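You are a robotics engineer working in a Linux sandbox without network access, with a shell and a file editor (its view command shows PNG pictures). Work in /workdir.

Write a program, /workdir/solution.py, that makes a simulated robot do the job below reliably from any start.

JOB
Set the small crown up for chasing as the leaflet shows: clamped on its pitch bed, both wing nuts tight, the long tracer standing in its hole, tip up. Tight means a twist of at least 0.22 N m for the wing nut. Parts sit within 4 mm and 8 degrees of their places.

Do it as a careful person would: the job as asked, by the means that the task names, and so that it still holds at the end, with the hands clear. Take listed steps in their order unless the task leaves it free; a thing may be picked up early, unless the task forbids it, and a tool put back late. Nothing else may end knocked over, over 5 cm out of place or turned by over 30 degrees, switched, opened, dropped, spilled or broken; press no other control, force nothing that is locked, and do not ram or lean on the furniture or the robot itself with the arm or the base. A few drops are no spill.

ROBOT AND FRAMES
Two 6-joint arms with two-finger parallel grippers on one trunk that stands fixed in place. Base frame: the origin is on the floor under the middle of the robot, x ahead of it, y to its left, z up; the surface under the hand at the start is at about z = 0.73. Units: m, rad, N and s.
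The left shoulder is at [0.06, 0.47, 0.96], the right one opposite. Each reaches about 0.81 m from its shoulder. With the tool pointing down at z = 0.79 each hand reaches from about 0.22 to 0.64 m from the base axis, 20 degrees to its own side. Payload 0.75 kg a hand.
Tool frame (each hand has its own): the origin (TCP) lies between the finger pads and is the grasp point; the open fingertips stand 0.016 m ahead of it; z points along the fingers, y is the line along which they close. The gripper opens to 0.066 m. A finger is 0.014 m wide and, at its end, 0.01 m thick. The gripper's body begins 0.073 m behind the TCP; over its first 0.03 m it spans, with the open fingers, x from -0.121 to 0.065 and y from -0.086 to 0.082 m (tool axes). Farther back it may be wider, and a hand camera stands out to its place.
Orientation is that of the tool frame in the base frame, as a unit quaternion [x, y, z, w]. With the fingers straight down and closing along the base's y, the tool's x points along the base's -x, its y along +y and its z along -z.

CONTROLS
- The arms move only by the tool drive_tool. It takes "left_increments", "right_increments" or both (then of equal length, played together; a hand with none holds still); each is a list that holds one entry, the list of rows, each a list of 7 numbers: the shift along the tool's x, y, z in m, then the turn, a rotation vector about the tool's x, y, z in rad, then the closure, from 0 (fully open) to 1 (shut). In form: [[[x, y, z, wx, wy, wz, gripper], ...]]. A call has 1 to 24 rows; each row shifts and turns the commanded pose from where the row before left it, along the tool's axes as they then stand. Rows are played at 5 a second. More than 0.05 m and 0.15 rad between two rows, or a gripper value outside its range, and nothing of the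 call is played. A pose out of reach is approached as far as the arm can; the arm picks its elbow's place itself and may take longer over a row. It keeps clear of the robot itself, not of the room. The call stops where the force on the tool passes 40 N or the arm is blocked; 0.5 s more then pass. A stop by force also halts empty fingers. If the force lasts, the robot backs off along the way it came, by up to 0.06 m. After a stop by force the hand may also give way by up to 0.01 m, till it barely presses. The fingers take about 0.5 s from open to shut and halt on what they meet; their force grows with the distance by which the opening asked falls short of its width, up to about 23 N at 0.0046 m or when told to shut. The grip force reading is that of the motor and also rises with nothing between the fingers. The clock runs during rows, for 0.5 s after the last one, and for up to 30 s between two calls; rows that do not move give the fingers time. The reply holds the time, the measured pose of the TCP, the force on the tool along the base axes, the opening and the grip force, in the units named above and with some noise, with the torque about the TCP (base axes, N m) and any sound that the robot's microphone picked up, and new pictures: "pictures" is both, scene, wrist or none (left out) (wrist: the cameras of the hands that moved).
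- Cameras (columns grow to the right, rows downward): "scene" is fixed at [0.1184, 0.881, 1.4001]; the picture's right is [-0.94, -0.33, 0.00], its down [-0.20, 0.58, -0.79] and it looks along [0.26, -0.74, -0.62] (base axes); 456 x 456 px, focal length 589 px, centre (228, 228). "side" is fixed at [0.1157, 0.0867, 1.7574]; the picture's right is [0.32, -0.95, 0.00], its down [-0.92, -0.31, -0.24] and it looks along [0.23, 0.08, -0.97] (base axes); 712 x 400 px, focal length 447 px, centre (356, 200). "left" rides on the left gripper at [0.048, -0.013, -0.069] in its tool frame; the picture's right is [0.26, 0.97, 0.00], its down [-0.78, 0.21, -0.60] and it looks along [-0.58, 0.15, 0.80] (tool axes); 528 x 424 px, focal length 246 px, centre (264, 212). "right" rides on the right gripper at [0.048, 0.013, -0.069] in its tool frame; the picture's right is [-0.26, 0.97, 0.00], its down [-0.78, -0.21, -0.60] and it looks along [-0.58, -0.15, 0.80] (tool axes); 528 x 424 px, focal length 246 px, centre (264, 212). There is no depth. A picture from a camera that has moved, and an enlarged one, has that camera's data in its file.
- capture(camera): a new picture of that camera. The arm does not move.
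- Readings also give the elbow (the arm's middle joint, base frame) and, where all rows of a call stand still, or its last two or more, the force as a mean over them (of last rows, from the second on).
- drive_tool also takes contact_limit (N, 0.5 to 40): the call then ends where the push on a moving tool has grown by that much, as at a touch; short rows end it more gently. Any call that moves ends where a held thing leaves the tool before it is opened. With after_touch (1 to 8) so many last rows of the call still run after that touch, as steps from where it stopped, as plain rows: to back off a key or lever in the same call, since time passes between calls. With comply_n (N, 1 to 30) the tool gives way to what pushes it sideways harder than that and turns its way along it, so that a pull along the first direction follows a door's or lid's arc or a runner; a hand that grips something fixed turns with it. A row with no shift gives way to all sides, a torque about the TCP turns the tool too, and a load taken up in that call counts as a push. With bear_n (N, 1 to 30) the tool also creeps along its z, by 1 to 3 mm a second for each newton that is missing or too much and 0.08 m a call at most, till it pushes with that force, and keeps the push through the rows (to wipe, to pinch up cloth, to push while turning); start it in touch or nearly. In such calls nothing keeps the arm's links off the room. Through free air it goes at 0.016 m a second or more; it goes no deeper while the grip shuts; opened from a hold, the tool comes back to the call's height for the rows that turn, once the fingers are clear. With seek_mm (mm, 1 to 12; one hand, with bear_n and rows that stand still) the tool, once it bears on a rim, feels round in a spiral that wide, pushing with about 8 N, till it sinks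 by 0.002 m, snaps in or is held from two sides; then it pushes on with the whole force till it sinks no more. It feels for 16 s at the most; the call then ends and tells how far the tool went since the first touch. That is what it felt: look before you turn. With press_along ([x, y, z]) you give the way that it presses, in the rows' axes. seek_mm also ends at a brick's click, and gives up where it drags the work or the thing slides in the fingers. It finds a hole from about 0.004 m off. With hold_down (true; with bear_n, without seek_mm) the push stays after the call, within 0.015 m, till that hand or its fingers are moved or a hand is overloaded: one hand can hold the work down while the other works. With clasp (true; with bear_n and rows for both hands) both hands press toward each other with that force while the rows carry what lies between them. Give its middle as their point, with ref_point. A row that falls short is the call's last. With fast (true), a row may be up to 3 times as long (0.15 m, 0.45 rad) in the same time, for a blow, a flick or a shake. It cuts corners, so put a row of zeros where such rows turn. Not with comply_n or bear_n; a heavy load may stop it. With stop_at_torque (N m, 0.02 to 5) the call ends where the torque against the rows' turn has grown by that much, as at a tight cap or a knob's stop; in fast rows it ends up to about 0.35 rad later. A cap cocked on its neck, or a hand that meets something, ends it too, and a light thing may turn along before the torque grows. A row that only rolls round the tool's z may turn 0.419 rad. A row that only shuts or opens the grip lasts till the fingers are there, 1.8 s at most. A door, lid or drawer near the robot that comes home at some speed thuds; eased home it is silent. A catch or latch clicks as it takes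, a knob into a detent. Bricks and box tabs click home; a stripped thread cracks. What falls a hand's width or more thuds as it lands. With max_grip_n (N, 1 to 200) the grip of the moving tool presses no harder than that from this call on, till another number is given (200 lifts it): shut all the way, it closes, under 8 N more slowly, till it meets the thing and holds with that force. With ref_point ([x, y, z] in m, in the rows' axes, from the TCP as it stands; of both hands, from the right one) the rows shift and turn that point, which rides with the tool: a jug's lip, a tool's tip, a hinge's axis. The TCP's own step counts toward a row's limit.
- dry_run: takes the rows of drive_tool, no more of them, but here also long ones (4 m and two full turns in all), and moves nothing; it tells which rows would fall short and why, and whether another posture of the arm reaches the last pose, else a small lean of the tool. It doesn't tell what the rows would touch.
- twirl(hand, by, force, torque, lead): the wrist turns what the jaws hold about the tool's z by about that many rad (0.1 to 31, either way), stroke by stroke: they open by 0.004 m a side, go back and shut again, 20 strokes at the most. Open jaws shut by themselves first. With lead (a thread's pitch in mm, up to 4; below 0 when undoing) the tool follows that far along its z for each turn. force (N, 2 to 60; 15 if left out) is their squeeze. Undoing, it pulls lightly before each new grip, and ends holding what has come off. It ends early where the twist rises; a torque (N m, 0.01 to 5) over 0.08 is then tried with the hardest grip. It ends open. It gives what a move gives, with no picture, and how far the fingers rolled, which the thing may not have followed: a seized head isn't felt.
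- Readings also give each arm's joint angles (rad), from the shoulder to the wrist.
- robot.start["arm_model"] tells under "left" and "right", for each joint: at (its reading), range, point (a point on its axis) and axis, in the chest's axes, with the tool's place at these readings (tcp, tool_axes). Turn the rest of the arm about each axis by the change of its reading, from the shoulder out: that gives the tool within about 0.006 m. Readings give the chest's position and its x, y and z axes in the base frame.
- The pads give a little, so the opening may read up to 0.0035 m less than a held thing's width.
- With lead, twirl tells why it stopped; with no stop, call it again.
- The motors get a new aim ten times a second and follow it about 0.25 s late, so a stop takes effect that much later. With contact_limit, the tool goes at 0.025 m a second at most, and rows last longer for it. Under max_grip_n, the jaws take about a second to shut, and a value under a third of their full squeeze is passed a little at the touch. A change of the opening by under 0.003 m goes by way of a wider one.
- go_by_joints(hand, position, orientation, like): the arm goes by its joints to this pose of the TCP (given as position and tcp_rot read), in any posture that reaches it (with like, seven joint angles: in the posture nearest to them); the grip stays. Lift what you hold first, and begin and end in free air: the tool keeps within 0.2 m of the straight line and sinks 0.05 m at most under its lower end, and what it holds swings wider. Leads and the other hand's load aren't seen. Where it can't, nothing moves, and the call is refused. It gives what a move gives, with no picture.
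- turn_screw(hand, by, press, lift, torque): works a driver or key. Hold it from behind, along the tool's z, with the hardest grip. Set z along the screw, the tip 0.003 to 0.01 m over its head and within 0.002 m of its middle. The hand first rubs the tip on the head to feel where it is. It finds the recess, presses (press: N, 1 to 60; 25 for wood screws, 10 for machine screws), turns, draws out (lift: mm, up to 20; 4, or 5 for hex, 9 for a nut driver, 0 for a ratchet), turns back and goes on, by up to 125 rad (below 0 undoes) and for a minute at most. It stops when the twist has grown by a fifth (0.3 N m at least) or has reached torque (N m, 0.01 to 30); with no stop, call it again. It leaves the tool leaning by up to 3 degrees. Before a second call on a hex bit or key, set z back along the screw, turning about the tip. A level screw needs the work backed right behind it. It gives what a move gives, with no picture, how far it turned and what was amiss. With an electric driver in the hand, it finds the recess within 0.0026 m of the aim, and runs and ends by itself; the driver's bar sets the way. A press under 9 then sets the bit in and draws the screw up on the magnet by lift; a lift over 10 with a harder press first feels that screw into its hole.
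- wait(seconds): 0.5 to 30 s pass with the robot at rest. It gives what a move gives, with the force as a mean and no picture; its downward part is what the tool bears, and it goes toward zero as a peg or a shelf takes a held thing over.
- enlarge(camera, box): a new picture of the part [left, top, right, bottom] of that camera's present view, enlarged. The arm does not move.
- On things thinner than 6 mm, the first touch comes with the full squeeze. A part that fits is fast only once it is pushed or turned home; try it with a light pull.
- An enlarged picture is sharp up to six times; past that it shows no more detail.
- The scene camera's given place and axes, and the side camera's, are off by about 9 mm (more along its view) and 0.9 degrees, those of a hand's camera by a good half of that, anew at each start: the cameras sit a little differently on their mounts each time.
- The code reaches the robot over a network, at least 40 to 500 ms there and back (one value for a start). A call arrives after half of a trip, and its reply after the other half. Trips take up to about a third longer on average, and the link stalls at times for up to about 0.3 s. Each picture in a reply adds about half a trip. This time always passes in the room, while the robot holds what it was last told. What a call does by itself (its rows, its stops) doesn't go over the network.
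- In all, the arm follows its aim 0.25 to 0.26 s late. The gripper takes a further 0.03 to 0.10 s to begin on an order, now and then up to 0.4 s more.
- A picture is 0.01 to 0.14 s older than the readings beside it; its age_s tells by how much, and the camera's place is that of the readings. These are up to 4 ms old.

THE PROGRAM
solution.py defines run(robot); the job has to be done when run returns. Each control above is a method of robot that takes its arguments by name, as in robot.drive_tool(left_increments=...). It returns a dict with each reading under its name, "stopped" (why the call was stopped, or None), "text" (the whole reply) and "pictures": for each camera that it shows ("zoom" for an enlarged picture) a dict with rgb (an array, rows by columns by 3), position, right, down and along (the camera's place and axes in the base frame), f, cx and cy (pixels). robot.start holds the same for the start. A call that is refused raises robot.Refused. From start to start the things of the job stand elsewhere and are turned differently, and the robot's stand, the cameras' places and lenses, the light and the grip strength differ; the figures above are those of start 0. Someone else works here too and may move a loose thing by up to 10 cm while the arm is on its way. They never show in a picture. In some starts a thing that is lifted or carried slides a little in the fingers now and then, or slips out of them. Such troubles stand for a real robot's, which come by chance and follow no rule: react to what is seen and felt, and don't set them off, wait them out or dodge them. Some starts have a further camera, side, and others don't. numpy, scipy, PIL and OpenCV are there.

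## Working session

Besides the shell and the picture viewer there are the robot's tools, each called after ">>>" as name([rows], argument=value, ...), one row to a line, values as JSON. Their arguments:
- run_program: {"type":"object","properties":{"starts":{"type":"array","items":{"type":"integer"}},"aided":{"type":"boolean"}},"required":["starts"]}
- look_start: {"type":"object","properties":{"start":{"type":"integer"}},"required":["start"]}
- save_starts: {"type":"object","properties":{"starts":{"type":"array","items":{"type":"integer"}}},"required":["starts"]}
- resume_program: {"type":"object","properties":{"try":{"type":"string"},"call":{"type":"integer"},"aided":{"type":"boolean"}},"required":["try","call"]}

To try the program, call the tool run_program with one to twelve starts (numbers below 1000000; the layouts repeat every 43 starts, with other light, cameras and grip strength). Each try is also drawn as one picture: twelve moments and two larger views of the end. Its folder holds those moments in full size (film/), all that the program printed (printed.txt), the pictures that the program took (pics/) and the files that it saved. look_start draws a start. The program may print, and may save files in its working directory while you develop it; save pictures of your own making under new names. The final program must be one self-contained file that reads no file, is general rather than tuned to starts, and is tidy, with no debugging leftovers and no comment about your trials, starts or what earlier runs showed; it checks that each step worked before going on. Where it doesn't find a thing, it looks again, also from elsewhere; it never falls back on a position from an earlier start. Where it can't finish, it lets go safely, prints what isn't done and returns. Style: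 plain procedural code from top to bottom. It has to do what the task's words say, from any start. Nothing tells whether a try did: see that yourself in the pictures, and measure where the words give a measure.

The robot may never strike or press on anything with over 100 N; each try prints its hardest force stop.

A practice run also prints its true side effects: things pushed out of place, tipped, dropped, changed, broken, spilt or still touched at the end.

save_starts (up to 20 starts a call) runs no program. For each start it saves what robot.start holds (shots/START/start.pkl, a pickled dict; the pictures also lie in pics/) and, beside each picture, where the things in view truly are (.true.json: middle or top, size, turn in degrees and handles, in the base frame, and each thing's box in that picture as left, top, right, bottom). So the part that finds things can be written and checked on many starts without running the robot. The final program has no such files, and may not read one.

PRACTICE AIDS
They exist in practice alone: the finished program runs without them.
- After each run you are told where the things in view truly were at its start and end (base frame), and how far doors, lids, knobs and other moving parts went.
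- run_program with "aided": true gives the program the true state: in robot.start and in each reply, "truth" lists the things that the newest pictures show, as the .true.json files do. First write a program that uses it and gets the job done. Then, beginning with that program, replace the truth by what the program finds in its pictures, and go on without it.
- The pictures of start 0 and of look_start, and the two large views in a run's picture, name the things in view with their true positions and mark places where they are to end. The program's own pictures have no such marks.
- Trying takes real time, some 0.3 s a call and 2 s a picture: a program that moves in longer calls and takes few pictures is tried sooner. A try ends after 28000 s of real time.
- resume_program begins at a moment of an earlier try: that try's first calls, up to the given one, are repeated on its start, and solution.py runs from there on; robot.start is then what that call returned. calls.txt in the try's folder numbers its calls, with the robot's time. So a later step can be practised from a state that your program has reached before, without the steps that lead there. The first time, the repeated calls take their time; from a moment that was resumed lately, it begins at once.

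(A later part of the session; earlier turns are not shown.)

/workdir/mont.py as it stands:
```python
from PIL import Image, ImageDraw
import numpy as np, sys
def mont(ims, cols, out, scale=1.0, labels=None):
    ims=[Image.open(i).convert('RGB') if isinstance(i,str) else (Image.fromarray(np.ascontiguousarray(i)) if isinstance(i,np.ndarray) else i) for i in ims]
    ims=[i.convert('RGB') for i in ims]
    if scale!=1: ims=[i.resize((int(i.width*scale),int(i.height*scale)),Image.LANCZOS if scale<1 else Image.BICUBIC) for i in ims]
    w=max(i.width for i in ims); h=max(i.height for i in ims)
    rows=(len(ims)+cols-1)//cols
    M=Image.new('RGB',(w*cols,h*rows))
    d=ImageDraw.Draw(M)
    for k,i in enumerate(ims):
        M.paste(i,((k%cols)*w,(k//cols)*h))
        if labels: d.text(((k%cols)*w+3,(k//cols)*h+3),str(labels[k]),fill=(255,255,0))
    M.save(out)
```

```bash
cd /workdir; cut -c1-200 runs/006_start3/printed.txt | head -30; python3 -c "
import pickle
L=pickle.load(open('runs/006_start3/log.pkl','rb'))
for i,(n,kw,r) in enumerate(L[:45]):
    t=[l for l in r['text'].split('\n') if not l.startswith(('left_','right_','chest','clock','left joints','right joints')) and 'times' not in l]
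    if t: print(i,n,t, r.get('right_joint angles'))
"; python3 -c "
from mont import *
import glob
f=sorted(glob.glob('runs/006_start3/pics/*_left.png'))[1:14]
mont(f[:12],4,'pics/a.png',0.8,[x[-12:] for x in f])
"
```

```text
((-0.03, 0, 1.0), 0, 0, 0) 5.6 [ 384.6   51.4 1000.6] [ 0.23  0.46 -0.23] [-11.8, 13.9, -5.9] [-0.06, -0.11, 0.13] 0.0661 0.1 
((-0.05, 0, 0.97), 0, 20, 0) 7.8 [364.8  50.7 968.6] [ 0.06 20.15 -0.34] [-13.6, 15.0, -4.9] [-0.05, -0.14, -0.01] 0.0661 0.0 
((-0.06, 0.02, 0.93), 0, 0, 0) 10.0 [358.5  71.7 919.3] [ 0.46  0.8  -0.11] [8.5, -10.8, -0.3] [0.05, 0.09, -0.08] 0.0661 0.0 
((0, 0.05, 1.0), -45, 20, 0) 12.6 [404.2  93.4 989.3] [  0.98  15.5  -35.35] [-6.3, 6.0, -0.4] [-0.06, -0.05, 0.09] 0.0661 0.0 
((0, 0.08, 0.97), -90, 20, 0) 15.6 [404.8 124.6 946.4] [  3.09  18.51 -79.14] [11.2, -13.5, 1.3] [-0.01, 0.09, 0.1] 0.0661 0.1 
((0.05, 0.06, 1.0), -130, 20, 0) 18.3 [449.4 111.7 985.2] [   3.83   20.47 -119.56] [-9.5, 10.2, -4.2] [0.02, 0.03, 0.09] 0.0661 0.1 
((0, -0.06, 1.0), 45, 20, 0) 22.1 [440.9 105.  975.7] [  3.19  18.7  -86.11] [5.4, -6.4, -1.6] [0.07, 0.04, -0.09] 0.0661 0.1 
((0, -0.04, 1.0), 80, 10, 0) 23.5 [441.  104.1 976.3] [  3.48  18.1  -84.68] [1.6, -2.2, -0.8] [0.1, 0.0, -0.07] 0.0661 0.2 
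((-0.08, 0, 0.95), 0, -20, 0) 25.1 [450.2 105.6 978.6] [  0.52  15.14 -93.45] [-4.6, 4.5, -0.5] [-0.04, -0.11, 0.09] 0.0661 0.0 
((-0.03, 0.05, 0.95), 0, 10, -20) 26.4 [450.5 105.  975.3] [  0.14  15.29 -93.82] [3.7, -4.3, -0.5] [0.08, -0.01, 0.02] 0.0661 0.0 
((-0.03, -0.03, 0.97), 0, 10, 20) 29.3 [370.2 119.4 964.4] [ 40.16  15.77 -93.35] [5.1, -9.3, -0.7] [0.1, 0.1, -0.01] 0.0661 0.1 
((-0.03, 0, 1.1), 0, 25, 0) 31.9 [ 349.5  106.4 1101.9] [ 22.81  29.15 -87.83] [-7.4, 15.6, -7.5] [-0.18, 0.02, 0.0] 0.0661 0.0 
((-0.03, 0, 1.0), 0, 0, 0) 34.2 [ 386.2  108.6 1000.5] [ 19.49   6.16 -96.6 ] [7.5, -11.5, 1.9] [0.05, -0.01, 0.11] 0.0661 0.1 
pitch bed 36.4 [472.3  59.6 995.9] [ 20.4   14.23 -93.82] [-5.7, 6.6, -0.5] [-0.17, -0.02, 0.05] 0.0661 0.1 
pitch bed 41.1 [473.3  38.3 975.2] [   8.8    37.7  -175.17] [8.4, -13.2, 0.7] [0.09, 0.0, 0.11] 0.0661 0.1 
pitch bed 47.7 [472.8  38.2 973.7] [  6.43 -17.79 -41.59] [12.2, -13.0, 2.0] [0.1, -0.03, -0.09] 0.0661 0.0 
small pitch-filled crown 52.0 [ 545.5  150.6 1003.8] [ 19.73  19.62 -92.06] [6.7, -8.1, -0.7] [-0.01, 0.09, 0.09] 0.0661 0.0 
small pitch-filled crown 55.4 [563.8 199.9 982.3] [  19.42  -18.6  -104.97] [13.1, -5.5, 1.2] [0.09, 0.16, 0.04] 0.0661 0.1 
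small pitch-filled crown 60.5 [ 547.9  153.7 1005.9] [  5.63  38.09 173.81] [11.1, -9.1, 0.9] [-0.04, 0.14, 0.14] 0.0661 0.1 
((-0.03, 0, 1.0), 0, 0, 0) 68.0 [ 377.9  -20.3 1007.3] [-0.46  0.23  0.11] [-3.3, -6.3, -0.6] [0.08, 0.07, 0.12] 0.0659 0.2 
((-0.05, 0, 0.97), 0, 20, 0) 69.4 [ 371.2  -19.1 1004.1] [-0.21  3.09  0.57] [-2.4, -2.4, 1.7] [0.03, -0.11, 0.07] 0.0659 0.1 
((-0.06, 0.02, 0.93), 0, 0, 0) 71.6 [377.   -2.9 950.6] [ -1.11 -15.98   0.5 ] [7.2, 12.8, 1.8] [0.01, 0.11, 0.09] 0.0659 0.0 
((0, -0.05, 1.0), 45, 20, 0) 74.0 [ 398.4  -49.8 1015.9] [-9.99 -1.14 28.45] [-4.2, -4.0, 0.0] [0.11, 0.0, -0.05] 0.0659 0.0 
((0, -0.08, 0.97), 90, 20, 0) 77.0 [405.5 -78.3 972.3] [-22.24  11.92  68.64] [5.1, 7.6, -0.8] [0.15, 0.03, -0.06] 0.0659 0.1 
((0.05, -0.06, 1.0), 130, 20, 0) 79.8 [ 442.2  -72.3 1030.2] [-24.13  26.54 105.08] [-0.1, -1.0, -1.1] [0.05, 0.08, -0.13] 0.0659 0.0 
((0, 0.06, 1.0), -45, 20, 0) 83.3 [ 434.8  -68.  1021.1] [-23.61  16.22  79.82] [1.0, 0.0, -4.6] [-0.03, -0.04, 0.09] 0.0659 0.0 
((0, 0.04, 1.0), -80, 10, 0) 84.8 [ 435.   -66.2 1023.4] [-23.8   13.74  77.58] [-1.5, -1.6, -5.9] [-0.11, 0.04, 0.04] 0.0659 0.2 
((-0.08, 0, 0.95), 0, -20, 0) 86.8 [ 459.8  -69.  1020.6] [-15.87  14.55 100.44] [-0.7, 0.2, 0.3] [0.03, -0.13, -0.07] 0.0659 0.1 
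((-0.03, -0.05, 0.95), 0, 10, 20) 88.2 [ 459.7  -69.  1021.7] [-15.85  14.55 100.52] [-1.0, 0.9, 0.5] [0.06, -0.12, -0.05] 0.0659 0.0 
((-0.03, 0.03, 0.97), 0, 10, -20) 91.2 [ 416.1  -35.8 1019.3] [-38.66  28.19  84.87] [2.6, 3.5, 5.2] [0.02, 0.06, 0.16] 0.0659 0.0 
5 drive_tool ['left hand out of reach, approached as far as the arm can: row 7 (row 7: joint 5 at its end (1 is at the shoulder); short by 0.008 m and 0.07 rad)'] [0.246, -0.262, 0.0, 1.892, 0.01, 1.517, 0.248]
8 drive_tool ['left hand out of reach, approached as far as the arm can: row 4 (row 4: the arm is stretched; short by 0.005 m and 0.105 rad)'] [0.246, -0.264, 0.0, 1.894, 0.01, 1.515, 0.246]
10 drive_tool ['left hand out of reach, approached as far as the arm can: row 1 (row 1: the arm is stretched; short by 0.004 m and 0.087 rad)'] [0.246, -0.264, 0.0, 1.894, 0.01, 1.515, 0.246]
11 drive_tool ['left hand out of reach, approached as far as the arm can: row 2 (row 2: the arm is stretched; short by 0.005 m and 0.052 rad)'] [0.246, -0.264, 0.0, 1.894, 0.01, 1.515, 0.246]
12 drive_tool ['left hand out of reach, approached as far as the arm can: row 1 (row 1: the arm is stretched; short by 0.013 m and 0.105 rad)'] [0.244, -0.264, 0.0, 1.894, 0.01, 1.515, 0.246]
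16 drive_tool ['left hand out of reach, approached as far as the arm can: row 4 (row 4: the arm is stretched; short by 0.009 m and 0.017 rad)'] [0.244, -0.265, 0.0, 1.894, 0.01, 1.515, 0.246]
28 drive_tool ['left hand out of reach, approached as far as the arm can: row 9 (row 9: the arm is stretched; short by 0.008 m and 0.052 rad)'] [0.244, -0.267, 0.0, 1.895, 0.01, 1.515, 0.244]
29 drive_tool ['right hand out of reach, approached as far as the arm can: row 14 (row 14: the arm is stretched; short by 0.017 m and 0.0 rad)'] [0.956, 0.92, 0.0, 0.265, -0.002, 1.967, 0.953]
30 drive_tool ['right hand out of reach, approached as far as the arm can: row 1 (row 1: the arm is stretched; short by 0.005 m and 0.052 rad)'] [0.951, 0.937, 0.0, 0.244, 0.045, 1.995, 0.958]
32 drive_tool ['right hand out of reach, approached as far as the arm can: row 6 (row 6: the arm is stretched; short by 0.011 m and 0.07 rad)'] [0.955, 0.916, 0.0, 0.253, -0.185, 2.026, 0.38]
35 drive_tool ['right hand out of reach, approached as far as the arm can: row 3 (row 3: the arm is stretched; short by 0.005 m and 0.087 rad)'] [1.016, 0.951, 0.0, 0.232, -0.602, 1.943, -0.897]
37 drive_tool ['right hand out of reach, approached as far as the arm can: row 1 (row 1: the arm is stretched; short by 0.003 m and 0.052 rad)'] [0.988, 0.988, 0.0, 0.152, -0.527, 2.012, -0.646]
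38 drive_tool ['right hand out of reach, approached as far as the arm can: row 4 (row 4: the arm is stretched; short by 0.005 m and 0.052 rad)'] [0.916, 0.951, 0.0, 0.206, -0.398, 1.915, -1.023]
39 drive_tool ['right hand out of reach, approached as far as the arm can: row 1 (row 1: the arm is stretched; short by 0.012 m and 0.105 rad)'] [0.916, 0.951, 0.0, 0.202, -0.398, 1.916, -1.025]
41 drive_tool ['stops so far: 1', 'stopped in row 7 (right hand): the arm was blocked; the commanded pose is now the measured one'] [1.14, 1.127, 0.0, 0.028, -0.892, 1.988, -0.901]
42 drive_tool ['right hand out of reach, approached as far as the arm can: row 1 (row 1: joint 3 at its end (1 is at the shoulder); short by 0.023 m and 0.105 rad)', 'stops so far: 1'] [1.14, 1.126, 0.0, 0.03, -0.888, 1.981, -0.901]
43 drive_tool ['right hand out of reach, approached as far as the arm can: row 1 (row 1: the arm is stretched; short by 0.024 m and 0.035 rad)', 'stops so far: 1'] [1.138, 1.119, 0.0, 0.086, -0.876, 1.957, -0.876]
```

View /workdir/pics/a.png

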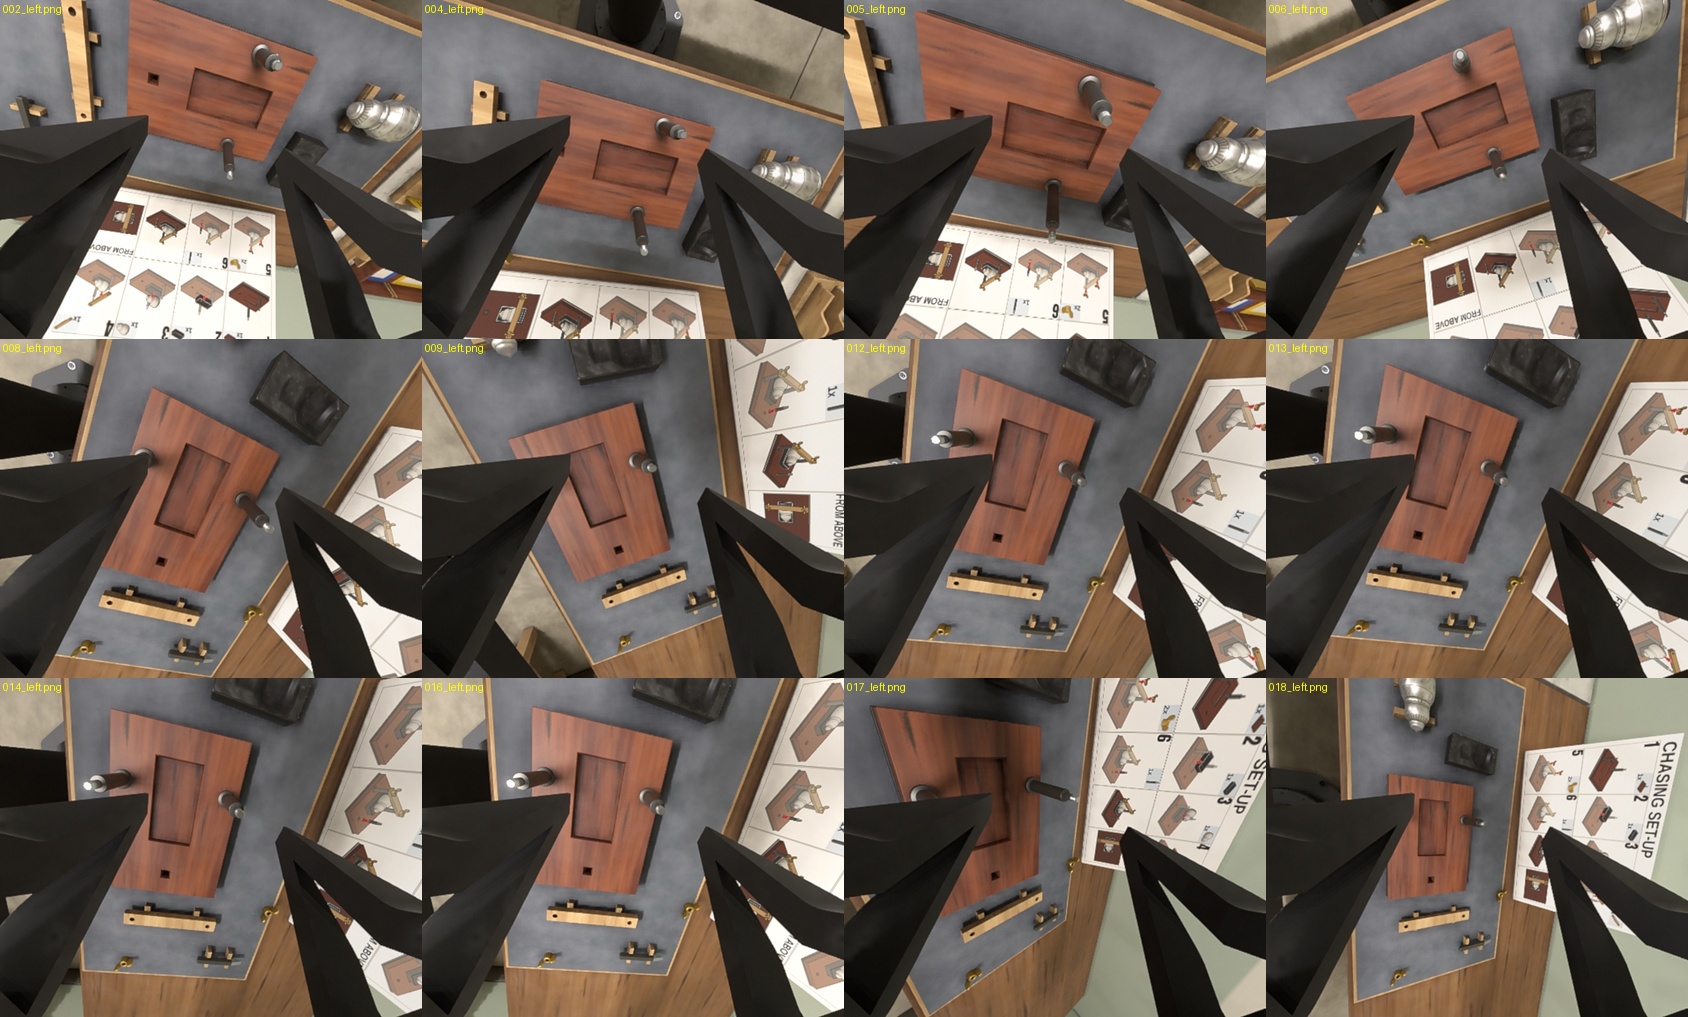

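```bash
cd /workdir; cat > devlib.py <<'E'
import numpy as np, pickle, time
from scipy.spatial.transform import Rotation as Rot
LOG=[]
def call(robot,name,**kw):
    r=getattr(robot,name)(**kw)
    LOG.append((name,kw,r))
    return r
def save():
    pickle.dump(LOG,open('log.pkl','wb'))
def T(R,p):
    M=np.eye(4); M[:3,:3]=R; M[:3,3]=p; return M
def pose(r,h):
    return T(Rot.from_quat(r[h+'_tcp_rot']).as_matrix(),r[h+'_position'])
DOWN=np.diag([-1.,1,-1])
def Rz(a): c,s=np.cos(a),np.sin(a); return np.array([[c,-s,0],[s,c,0],[0,0,1]])
def Ry(a): c,s=np.cos(a),np.sin(a); return np.array([[c,0,s],[0,1,0],[-s,0,c]])
def Rx(a): c,s=np.cos(a),np.sin(a); return np.array([[1,0,0],[0,c,-s],[0,s,c]])
def down(yaw=0,pitch=0,roll=0):
    return Rot.from_euler('xyz',[roll,pitch,yaw],degrees=True).as_matrix()@DOWN
SG={'left':-1,'right':1}
L1=np.hypot(.3,.06);OFF=np.arctan2(.06,.3);L2=.3;L3=.2
LO=np.array([-3.0,-1.78,.3,-3.0,0.15,-3.0]);HI=np.array([3.0,1.19,3.05,3.0,2.15,3.0])
def shoulder(h): return np.array([.06,-.47*SG[h],.96])
def fk(h,q):
    s=SG[h];A=Rz(s*q[0]);B=A@Ry(q[1]+q[2]);R=B@Rz(s*q[3])@Ry(q[4])@Rz(s*q[5])
    return T(R,shoulder(h)+L1*(A@Ry(q[1]+OFF))[:,2]+L2*B[:,2]+L3*R[:,2])
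def ik(h,G,check=True):
    s=SG[h];w=G[:3,3]-L3*G[:3,2]-shoulder(h);d=np.linalg.norm(w)
    c=(d*d-L1*L1-L2*L2)/(2*L1*L2)
    if c>1: return None
    e=np.arccos(c);a=np.arctan2(w[1],w[0])
    u=np.arctan2(np.hypot(w[0],w[1]),w[2])-np.arctan2(L2*np.sin(e),L1+L2*c)
    W=(Rz(a)@Ry(u+e)).T@G[:3,:3]
    q=np.array([s*a,u-OFF,e+OFF,s*np.arctan2(W[1,2],W[0,2]),np.arccos(W[2,2]),s*np.arctan2(W[2,1],-W[2,0])])
    return q if not check or ((q>LO).all() and (q<HI).all()) else None
def joints(r,h): return np.array(r[h+'_joint angles'])[[0,1,3,4,5,6]]
def drive(robot,h,rw,**kw):
    while rw:
        r=call(robot,'drive_tool',**{h+'_increments':[rw[:24]]},**(kw if len(rw)<=24 else {k:v for k,v in kw.items() if k!='pictures'})); rw=rw[24:]
        if r['stopped'] or 'out of reach' in r['text']: print('STOP',r['stopped'],[l for l in r['text'].split('\n') if 'reach' in l]); CMD[h]=pose(r,h); break
    return r
def show(r,h,tag=''):
    P=pose(r,h); e=Rot.from_matrix(P[:3,:3]@DOWN.T).as_euler('xyz',degrees=True)
    print(tag,r['clock'],np.round(P[:3,3]*1000,1),np.round(e,2),r[h+'_force'],r[h+'_torque'],r[h+'_finger_gap'],r[h+'_gripper_force'],r['stopped'] or '')
CMD={}
def step(A,B,g):
    D=np.linalg.inv(A)@B
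    return [float(x) for x in [*D[:3,3],*Rot.from_matrix(D[:3,:3]).as_rotvec(),g]]
def goto(robot,h,G,g=0,**kw):
    if h not in CMD: CMD[h]=pose(robot.start,h)
    A=CMD[h];qa=ik(h,A,False);qb=ik(h,G)
    if qb is None: print('unreachable'); return None
    for n in range(1,200):
        P=[A]
        for t in np.arange(1,n+1)/n:
            M=fk(h,qa+(qb-qa)*t); M[2,3]=max(M[2,3],A[2,3]+(G[2,3]-A[2,3])*t); P.append(M)
        rw=[step(a,b,g) for a,b in zip(P,P[1:])]
        if max(np.linalg.norm(r[:3]) for r in rw)<.035 and max(np.linalg.norm(r[3:6]) for r in rw)<.14: break
    CMD[h]=G
    return drive(robot,h,rw+[[0,0,0,0,0,0,g]]*2,**kw)
def campose(p):
    return T(np.array([p['right'],p['down'],p['along']]).T,p['position'])
def zoom_at(robot,cam,p,X,z):
    c=np.linalg.inv(campose(p))@np.r_[X,1]
    u=p['cx']+p['f']*c[0]/c[2]; v=p['cy']+p['f']*c[1]/c[2]
    H,W=p['rgb'].shape[:2]; w=W/z/2; hh=H/z/2
    u=np.clip(u,w,W-w); v=np.clip(v,hh,H-hh)
    return call(robot,'enlarge',camera=cam,box=[int(u-w),int(v-hh),int(u+w),int(v+hh)])
def view(X,dist,yaw,pitch,roll=0,up=18):
    """tool pose whose camera sees X at dist, 'up' degrees above the picture's middle"""
    R=down(yaw,pitch,roll); a=np.radians(35-up)
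    return T(R,X-R@(np.array([.048,0,-.069])+dist*np.array([-np.sin(a),0,np.cos(a)])))
E
python3 - <<'E'
import pickle
from devlib import *
L=pickle.load(open('runs/006_start3/log.pkl','rb'))
for n,k,r in L[::5]:
    if 'clock' in r:
        for h in SG:
            P=pose(r,h); q=ik(h,P,False)
            print(h,np.round((fk(h,joints(r,h))-P)[:3,3]*1000,1),None if q is None else np.round((q-joints(r,h))*1000,1))
for n,k,r in L[:40:4]:
    for c,p in r['pictures'].items():
        if c in SG and 'clock' in r: print(c,np.round(np.linalg.inv(pose(r,c))@campose(p),4)[:3].ravel())
E
```

```text
left [ 0.6 -0.5 -0.6] [ 1.3 -2.4  1.4 -1.4  0.9  1.2]
right [ 0.2  0.5 -0.4] [ 0.  -2.8  2.3 -0.9 -1.  -1. ]
left [ 0.1 -0.2 -0.2] [-0.9 -7.3 13.8  1.9 -6.5  1.8]
right [ 0.2 -0.  -0. ] [ 0.7 -1.5  1.3 -0.8 -1.3  0.2]
left [ 0.1  0.4 -1.1] [ 0.7 -2.2 -0.1  0.  -1.2  0.4]
right [ 0.5  0.4 -0.1] [-0.6 -1.5  1.2 -0.8  0.8  0.9]
left [-0.2 -0.8  0.1] [-1.5 -2.1  3.6  0.4 -2.5  0.7]
right [ 0.7 -0.   0. ] [ 1.2 -1.3  1.2 -0.8  1.5  2.7]
left [-0.3 -0.6 -0.9] [-0.5 -2.5  1.8 -1.6 -0.5  2.6]
right [0.4 0.1 0.1] [-0.4 -1.4  1.5  0.7 -0.  -1. ]
left [ 0.6 -0.1 -1.2] [  0.4   5.1 -14.7   0.    9.8  -0.9]
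right [ 0.3 -0.2 -0.5] None
left [ 0.1 -0.7 -0.2] [-0.7 -7.4 13.9 -0.3 -6.   1.2]
right [-0.1  0.1 -0.4] [ -0.5 -16.3  30.9   4.3 -14.2  10.5]
left [0.3 0.3 0. ] [ 0.3 -0.9  1.6  1.2 -0.  -0.4]
right [ 0.2 -0.2 -0.9] [ 3.000e-01 -1.649e+02  3.293e+02  4.930e+01 -1.073e+02  1.369e+02]
left [ 0.6 -0.  -0.5] [  0.1 -18.7  35.2   1.4 -17.3   4.8]
right [0.2 0.2 0.1] [-1.000e-01 -1.715e+02  3.464e+02  1.280e+01 -1.687e+02  4.500e+01]
left [ 0.6 -0.1 -0.7] [-0.4 -1.9  0.6  2.6  1.7  2.2]
right [ 0.6 -0.4 -0.4] [   1.  -171.2  344.    -4.9 -161.2   61.8]
right [-2.564e-01 -7.763e-01 -5.759e-01  4.770e-02  9.665e-01 -2.062e-01
 -1.526e-01  1.270e-02 -2.000e-04 -5.958e-01  8.033e-01 -6.940e-02]
left [ 2.572e-01 -7.769e-01 -5.747e-01  4.820e-02  9.664e-01  2.063e-01
  1.536e-01 -1.300e-02 -7.000e-04 -5.948e-01  8.038e-01 -6.930e-02]
left [ 0.257  -0.7763 -0.5756  0.0481  0.9663  0.2053  0.1547 -0.013  -0.0019
 -0.596   0.803  -0.0694]
left [ 0.2574 -0.7754 -0.5765  0.0475  0.9663  0.2066  0.1536 -0.0133 -0.
 -0.5967  0.8024 -0.0692]
left [ 0.2566 -0.7755 -0.5768  0.0474  0.9665  0.2066  0.1523 -0.0135  0.001
 -0.5966  0.8025 -0.0695]
left [ 2.560e-01 -7.758e-01 -5.767e-01  4.810e-02  9.667e-01  2.055e-01
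  1.524e-01 -1.300e-02  2.000e-04 -5.965e-01  8.026e-01 -6.940e-02]
left [ 2.582e-01 -7.760e-01 -5.755e-01  4.730e-02  9.661e-01  2.077e-01
  1.534e-01 -1.320e-02  5.000e-04 -5.954e-01  8.033e-01 -6.930e-02]
right [-0.2536 -0.7758 -0.5776  0.0479  0.9672 -0.2035 -0.1515  0.0122  0.
 -0.5973  0.8021 -0.0698]
right [-2.544e-01 -7.759e-01 -5.773e-01  4.790e-02  9.671e-01 -2.043e-01
 -1.518e-01  1.250e-02 -2.000e-04 -5.969e-01  8.023e-01 -6.960e-02]
```

```bash
cd /workdir; cat devlib.py > solution.py; cat >> solution.py <<'E'
def tour(robot,h,X,specs,z=None,zmin=0.92,tag=''):
    for dist,y,p,ro in specs:
        G=view(X,dist,y,p,ro)
        if ik(h,G) is None or G[2,3]<zmin: print('skip',tag,dist,y,p,ro,G[2,3]); continue
        r=goto(robot,h,G,pictures='wrist'); show(r,h,tag)
        if z: zoom_at(robot,h,r['pictures'][h],X,z)
def run(robot):
    r=robot.start; LOG.append(('start',{},r))
    th={t['name']:t for t in r['truth']}
    c=np.array(th['chasing clamp']['centre']); c[2]=0.78
    goto(robot,'right',T(down(0),[0.33,-0.40,1.05]))
    tour(robot,'left',c,[(.28,0,0,0),(.28,-40,-15,0),(.28,-90,0,0),(.28,-130,10,0),(.28,-180,20,0),(.3,-60,-30,0),(.33,-45,-10,0),(.28,45,0,-20),(.28,90,20,-10),(.28,0,0,0)],tag='base')
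    tour(robot,'left',np.array(th['pitch bed']['centre']),[(.24,0,15,0),(.24,-85,10,0),(.24,-85,-20,0),(.25,-175,10,0),(.24,95,15,0)],2.2,0.89,'bed')
    tour(robot,'left',np.array(th['small pitch-filled crown']['centre']),[(.22,0,15,0),(.26,0,-25,0),(.22,-90,10,0),(.22,90,10,0)],2.2,0.89,'crown')
    goto(robot,'left',T(down(0),[0.33,0.40,1.05]))
    tour(robot,'right',c,[(.28,50,-25,0),(.28,90,-20,0),(.3,60,-35,0),(.28,10,-10,20)],tag='base')
    tour(robot,'right',np.array(th['clamp bar']['centre']),[(.22,0,10,0),(.24,90,-20,0),(.24,90,10,0)],1.6,0.86,'bar')
    tour(robot,'right',np.array(th['long tracer']['centre']),[(.18,0,0,0),(.18,90,15,0),(.2,90,-25,0)],2.2,0.83,'tracer')
    tour(robot,'right',np.array([0.356,-0.27,0.756]),[(.15,34,17,0),(.15,124,0,0),(.17,124,-35,0),(.17,34,-35,0)],4,0.80,'nut')
    # gripper views
    goto(robot,'right',T(down(0),[0.33,-0.30,1.0]))
    goto(robot,'right',T(down(90,-50),[0.33,-0.13,0.98]))
    for y,g in ((0,0),(-90,0),(-90,1),(-180,0)):
        goto(robot,'left',T(down(y),[0.33,0.12,0.96]),g)
        call(robot,'wait',seconds=1)
        call(robot,'capture',camera='right'); call(robot,'capture',camera='left')
    save()
E
```

```text
(no output)
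```

>>> run_program(starts=[3], aided=true)

```text
start 3: the program ran to its end; ended at 173 s after 72 calls; force stops 0; side effects: none; picture: runs/007_start3/film.png
truly, at the start (base frame, m): pitch bed middle [0.498, 0.236, 0.76], turned 175.0 degrees; small pitch-filled crown middle [0.377, 0.297, 0.78], turned 0.0 degrees; clamp bar middle [0.437, -0.138, 0.761], turned -90.0 degrees; long tracer middle [0.55, -0.233, 0.764], turned -90.0 degrees; wing nut middle [0.356, -0.27, 0.756], turned 34.0 degrees; wing nut middle [0.621, -0.103, 0.756], turned -128.0 degrees; chasing clamp middle [0.417, 0.052, 0.807], turned -90.0 degrees; grey work board middle [0.452, 0.052, 0.747], turned -90.0 degrees
truly, at the end (base frame, m): pitch bed middle [0.498, 0.236, 0.76], turned 175.0 degrees; small pitch-filled crown middle [0.377, 0.297, 0.78], turned 0.0 degrees; clamp bar middle [0.437, -0.138, 0.761], turned -90.0 degrees; long tracer middle [0.55, -0.233, 0.764], turned -90.0 degrees; wing nut middle [0.356, -0.27, 0.756], turned 34.0 degrees; wing nut middle [0.621, -0.103, 0.756], turned -128.0 degrees; chasing clamp middle [0.417, 0.052, 0.807], turned -90.0 degrees; grey work board middle [0.452, 0.052, 0.747], turned -90.0 degrees
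8, 6.2, -1.6] [0.09, 0.03, -0.08] 0.0661 0.1 
base 35.5 [383.8  54.1 978.5] [0.   0.46 0.57] [-9.8, 13.4, -3.8] [-0.12, -0.03, 0.09] 0.0661 0.0 
bed 38.5 [519.5 233.8 918.5] [-0.56 15.29  0.16] [-3.5, 1.1, 0.6] [0.11, 0.05, 0.07] 0.0661 0.1 
bed 43.0 [499.3 230.8 910.9] [ -1.15  10.13 -84.65] [14.5, -8.0, 0.1] [0.0, 0.07, 0.11] 0.0661 0.1 
bed 46.3 [492.4 309.2 894.9] [ -1.35 -20.33 -84.32] [10.2, -2.0, -1.4] [0.09, 0.09, 0.02] 0.0661 0.1 
bed 51.2 [492.5 237.1 931.2] [   0.6     9.51 -174.2 ] [-5.1, 4.1, -0.5] [-0.02, 0.15, 0.1] 0.0661 0.0 
bed 61.5 [496.5 251.2 924.2] [-7.000e-02  1.562e+01  9.424e+01] [1.1, -1.4, 3.0] [0.11, 0.03, -0.12] 0.0661 0.0 
crown 66.3 [399.9 295.3 914.6] [-0.39 15.74  0.52] [10.0, -4.0, -1.8] [-0.08, -0.09, 0.11] 0.0661 0.2 
crown 69.8 [277.5 295.2 930.6] [ -0.53 -24.95   0.82] [4.4, -4.6, 0.1] [0.11, 0.01, 0.07] 0.0661 0.2 
crown 74.7 [371.5 286.5 920.8] [ -0.4    9.66 -89.95] [-7.2, 4.6, -1.6] [-0.05, -0.12, 0.05] 0.0661 0.1 
crown 82.6 [376.3 301.2 918.3] [ 0.37 10.47 89.55] [7.2, -4.4, -1.8] [0.07, 0.04, -0.14] 0.0661 0.1 
base 91.6 [345.3 -37.7 947.3] [-2.000e-02 -2.454e+01  4.962e+01] [-4.8, -7.9, -0.1] [-0.01, 0.12, -0.03] 0.0659 0.0 
base 94.3 [414.9 -48.9 955.2] [-4.000e-02 -1.963e+01  8.976e+01] [-7.7, -8.0, -2.3] [0.01, -0.06, -0.12] 0.0659 0.1 
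base 97.0 [340.1 -86.4 930. ] [ -0.14 -34.25  60.36] [6.6, 6.3, -1.9] [-0.06, 0.08, 0.05] 0.0659 0.2 
base 100.0 [365.6 -30.1 957.4] [ 19.78 -10.17  10.04] [-5.5, -8.8, -1.4] [0.09, -0.05, 0.06] 0.0659 0.1 
bar 102.6 [ 447.2 -136.8  907.3] [ 0.36 10.1   0.15] [-9.9, -8.4, -1.3] [0.15, -0.04, 0.03] 0.0659 0.1 
bar 107.5 [ 435.8 -210.9  898.2] [  1.12 -19.63  89.72] [9.1, 5.0, -1.4] [-0.08, 0.04, -0.03] 0.0659 0.2 
bar 110.8 [ 433.3 -131.   925.8] [-0.   9.9 90. ] [-9.0, -9.4, -1.5] [0.11, -0.02, 0.1] 0.0659 0.1 
tracer 115.5 [ 544.1 -230.2  868.7] [ 0.57 -0.    0.46] [3.6, 0.9, 3.7] [-0.06, 0.04, 0.1] 0.0659 0.0 
tracer 120.2 [ 550.2 -211.4  864.1] [ 0.22 14.46 89.13] [-7.8, -4.8, -0.4] [0.02, 0.08, -0.07] 0.0659 0.1 
tracer 123.7 [ 549.7 -293.6  859.7] [  1.66 -24.89  88.89] [11.1, 1.2, -2.4] [-0.08, 0.05, -0.06] 0.0659 0.1 
nut 127.9 [ 379.3 -254.7  820.9] [ 0.64 17.38 34.11] [7.4, 4.0, -4.4] [0.11, -0.03, 0.03] 0.0659 0.0 
nut 132.6 [ 353.8 -266.4  827.6] [  0.16  -0.3  123.38] [6.2, 2.5, -5.2] [0.02, -0.04, -0.05] 0.0659 0.1 
nut 136.1 [ 385.2 -312.2  832.5] [ -0.21 -35.32 123.98] [-6.5, -0.5, 2.0] [-0.1, -0.09, -0.08] 0.0659 0.0 
skip nut 0.17 34 -35 0 0.8316726286942717
```

```bash
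cd /workdir; grep -n 'skip\|STOP\|unre' runs/007_start3/printed.txt; ls runs/007_start3/pics | grep png | tr '\n' ' '; python3 -c "
from mont import *
import glob
f=sorted(glob.glob('runs/007_start3/pics/*_zoom.png'))
mont(f[:9],3,'pics/a.png',1,[x[-12:] for x in f])
mont(f[9:],4,'pics/b.png',.9,[x[-12:] for x in f[9:]])
"
```

```text
33:skip nut 0.17 34 -35 0 0.8316726286942717
000_left.png 000_right.png 000_scene.png 000_side.png 002_left.png 004_left.png 005_left.png 007_left.png 008_left.png 010_left.png 011_left.png 013_left.png 014_left.png 016_left.png 017_left.png 019_zoom.png 020_left.png 021_zoom.png 022_left.png 024_zoom.png 025_left.png 026_zoom.png 030_left.png 031_zoom.png 032_left.png 034_zoom.png 035_left.png 036_zoom.png 037_left.png 039_zoom.png 042_left.png 043_zoom.png 046_right.png 047_right.png 049_right.png 050_right.png 052_right.png 053_zoom.png 054_right.png 056_zoom.png 057_right.png 058_zoom.png 059_right.png 061_zoom.png 062_right.png 063_zoom.png 064_right.png 066_zoom.png 067_right.png 068_zoom.png 069_right.png 071_zoom.png 072_right.png 073_zoom.png 080_right.png 081_left.png 085_right.png 086_left.png 089_right.png 090_left.png 094_right.png 095_left.png 
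```

View /workdir/pics/a.png

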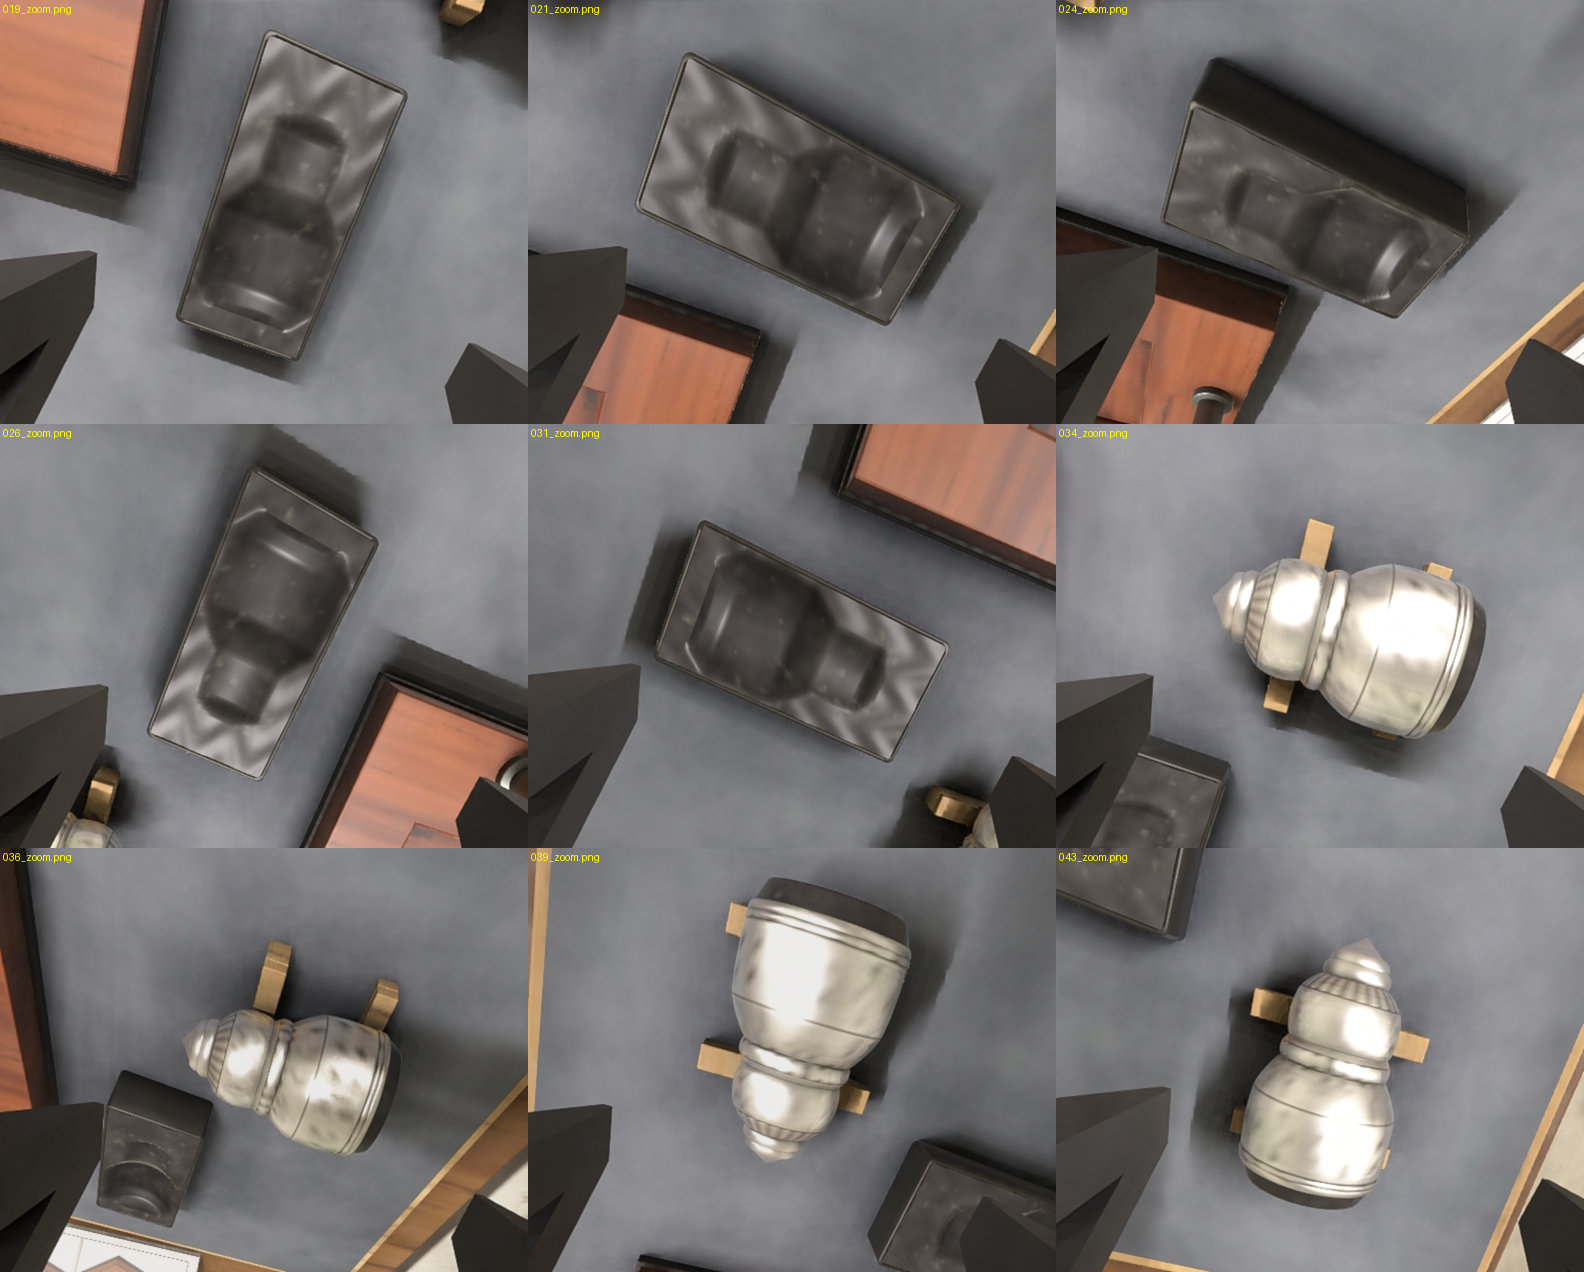

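View /workdir/pics/b.png

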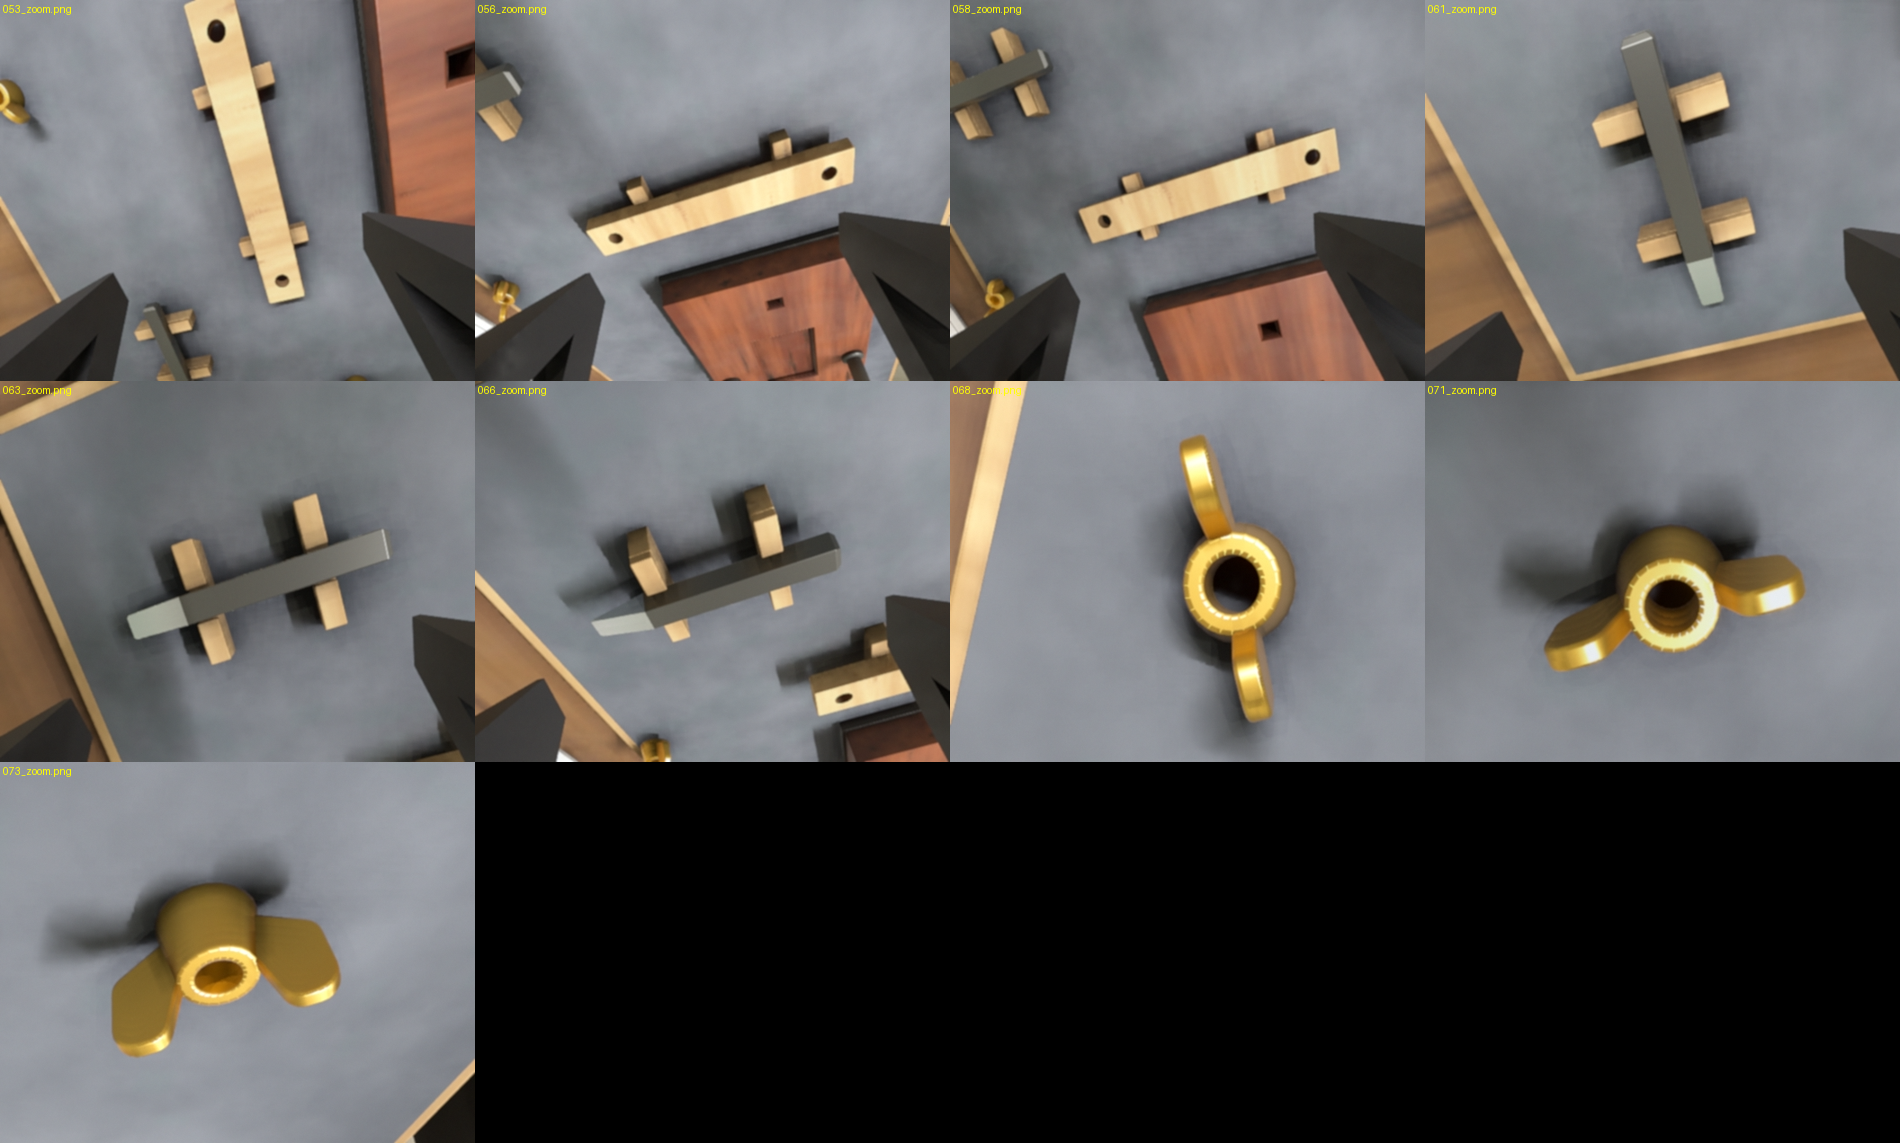

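```bash
cd /workdir; python3 -c "
from mont import *
f=['runs/007_start3/pics/%s.png'%x for x in '080_right 085_right 089_right 094_right 086_left 090_left'.split()]
ims=[(255*(np.array(Image.open(x).convert('RGB'))/255.)**0.6).astype(np.uint8) for x in f]
mont(ims,3,'pics/a.png',1.1,[x[-12:] for x in f])
"
```

```text
(no output)
```

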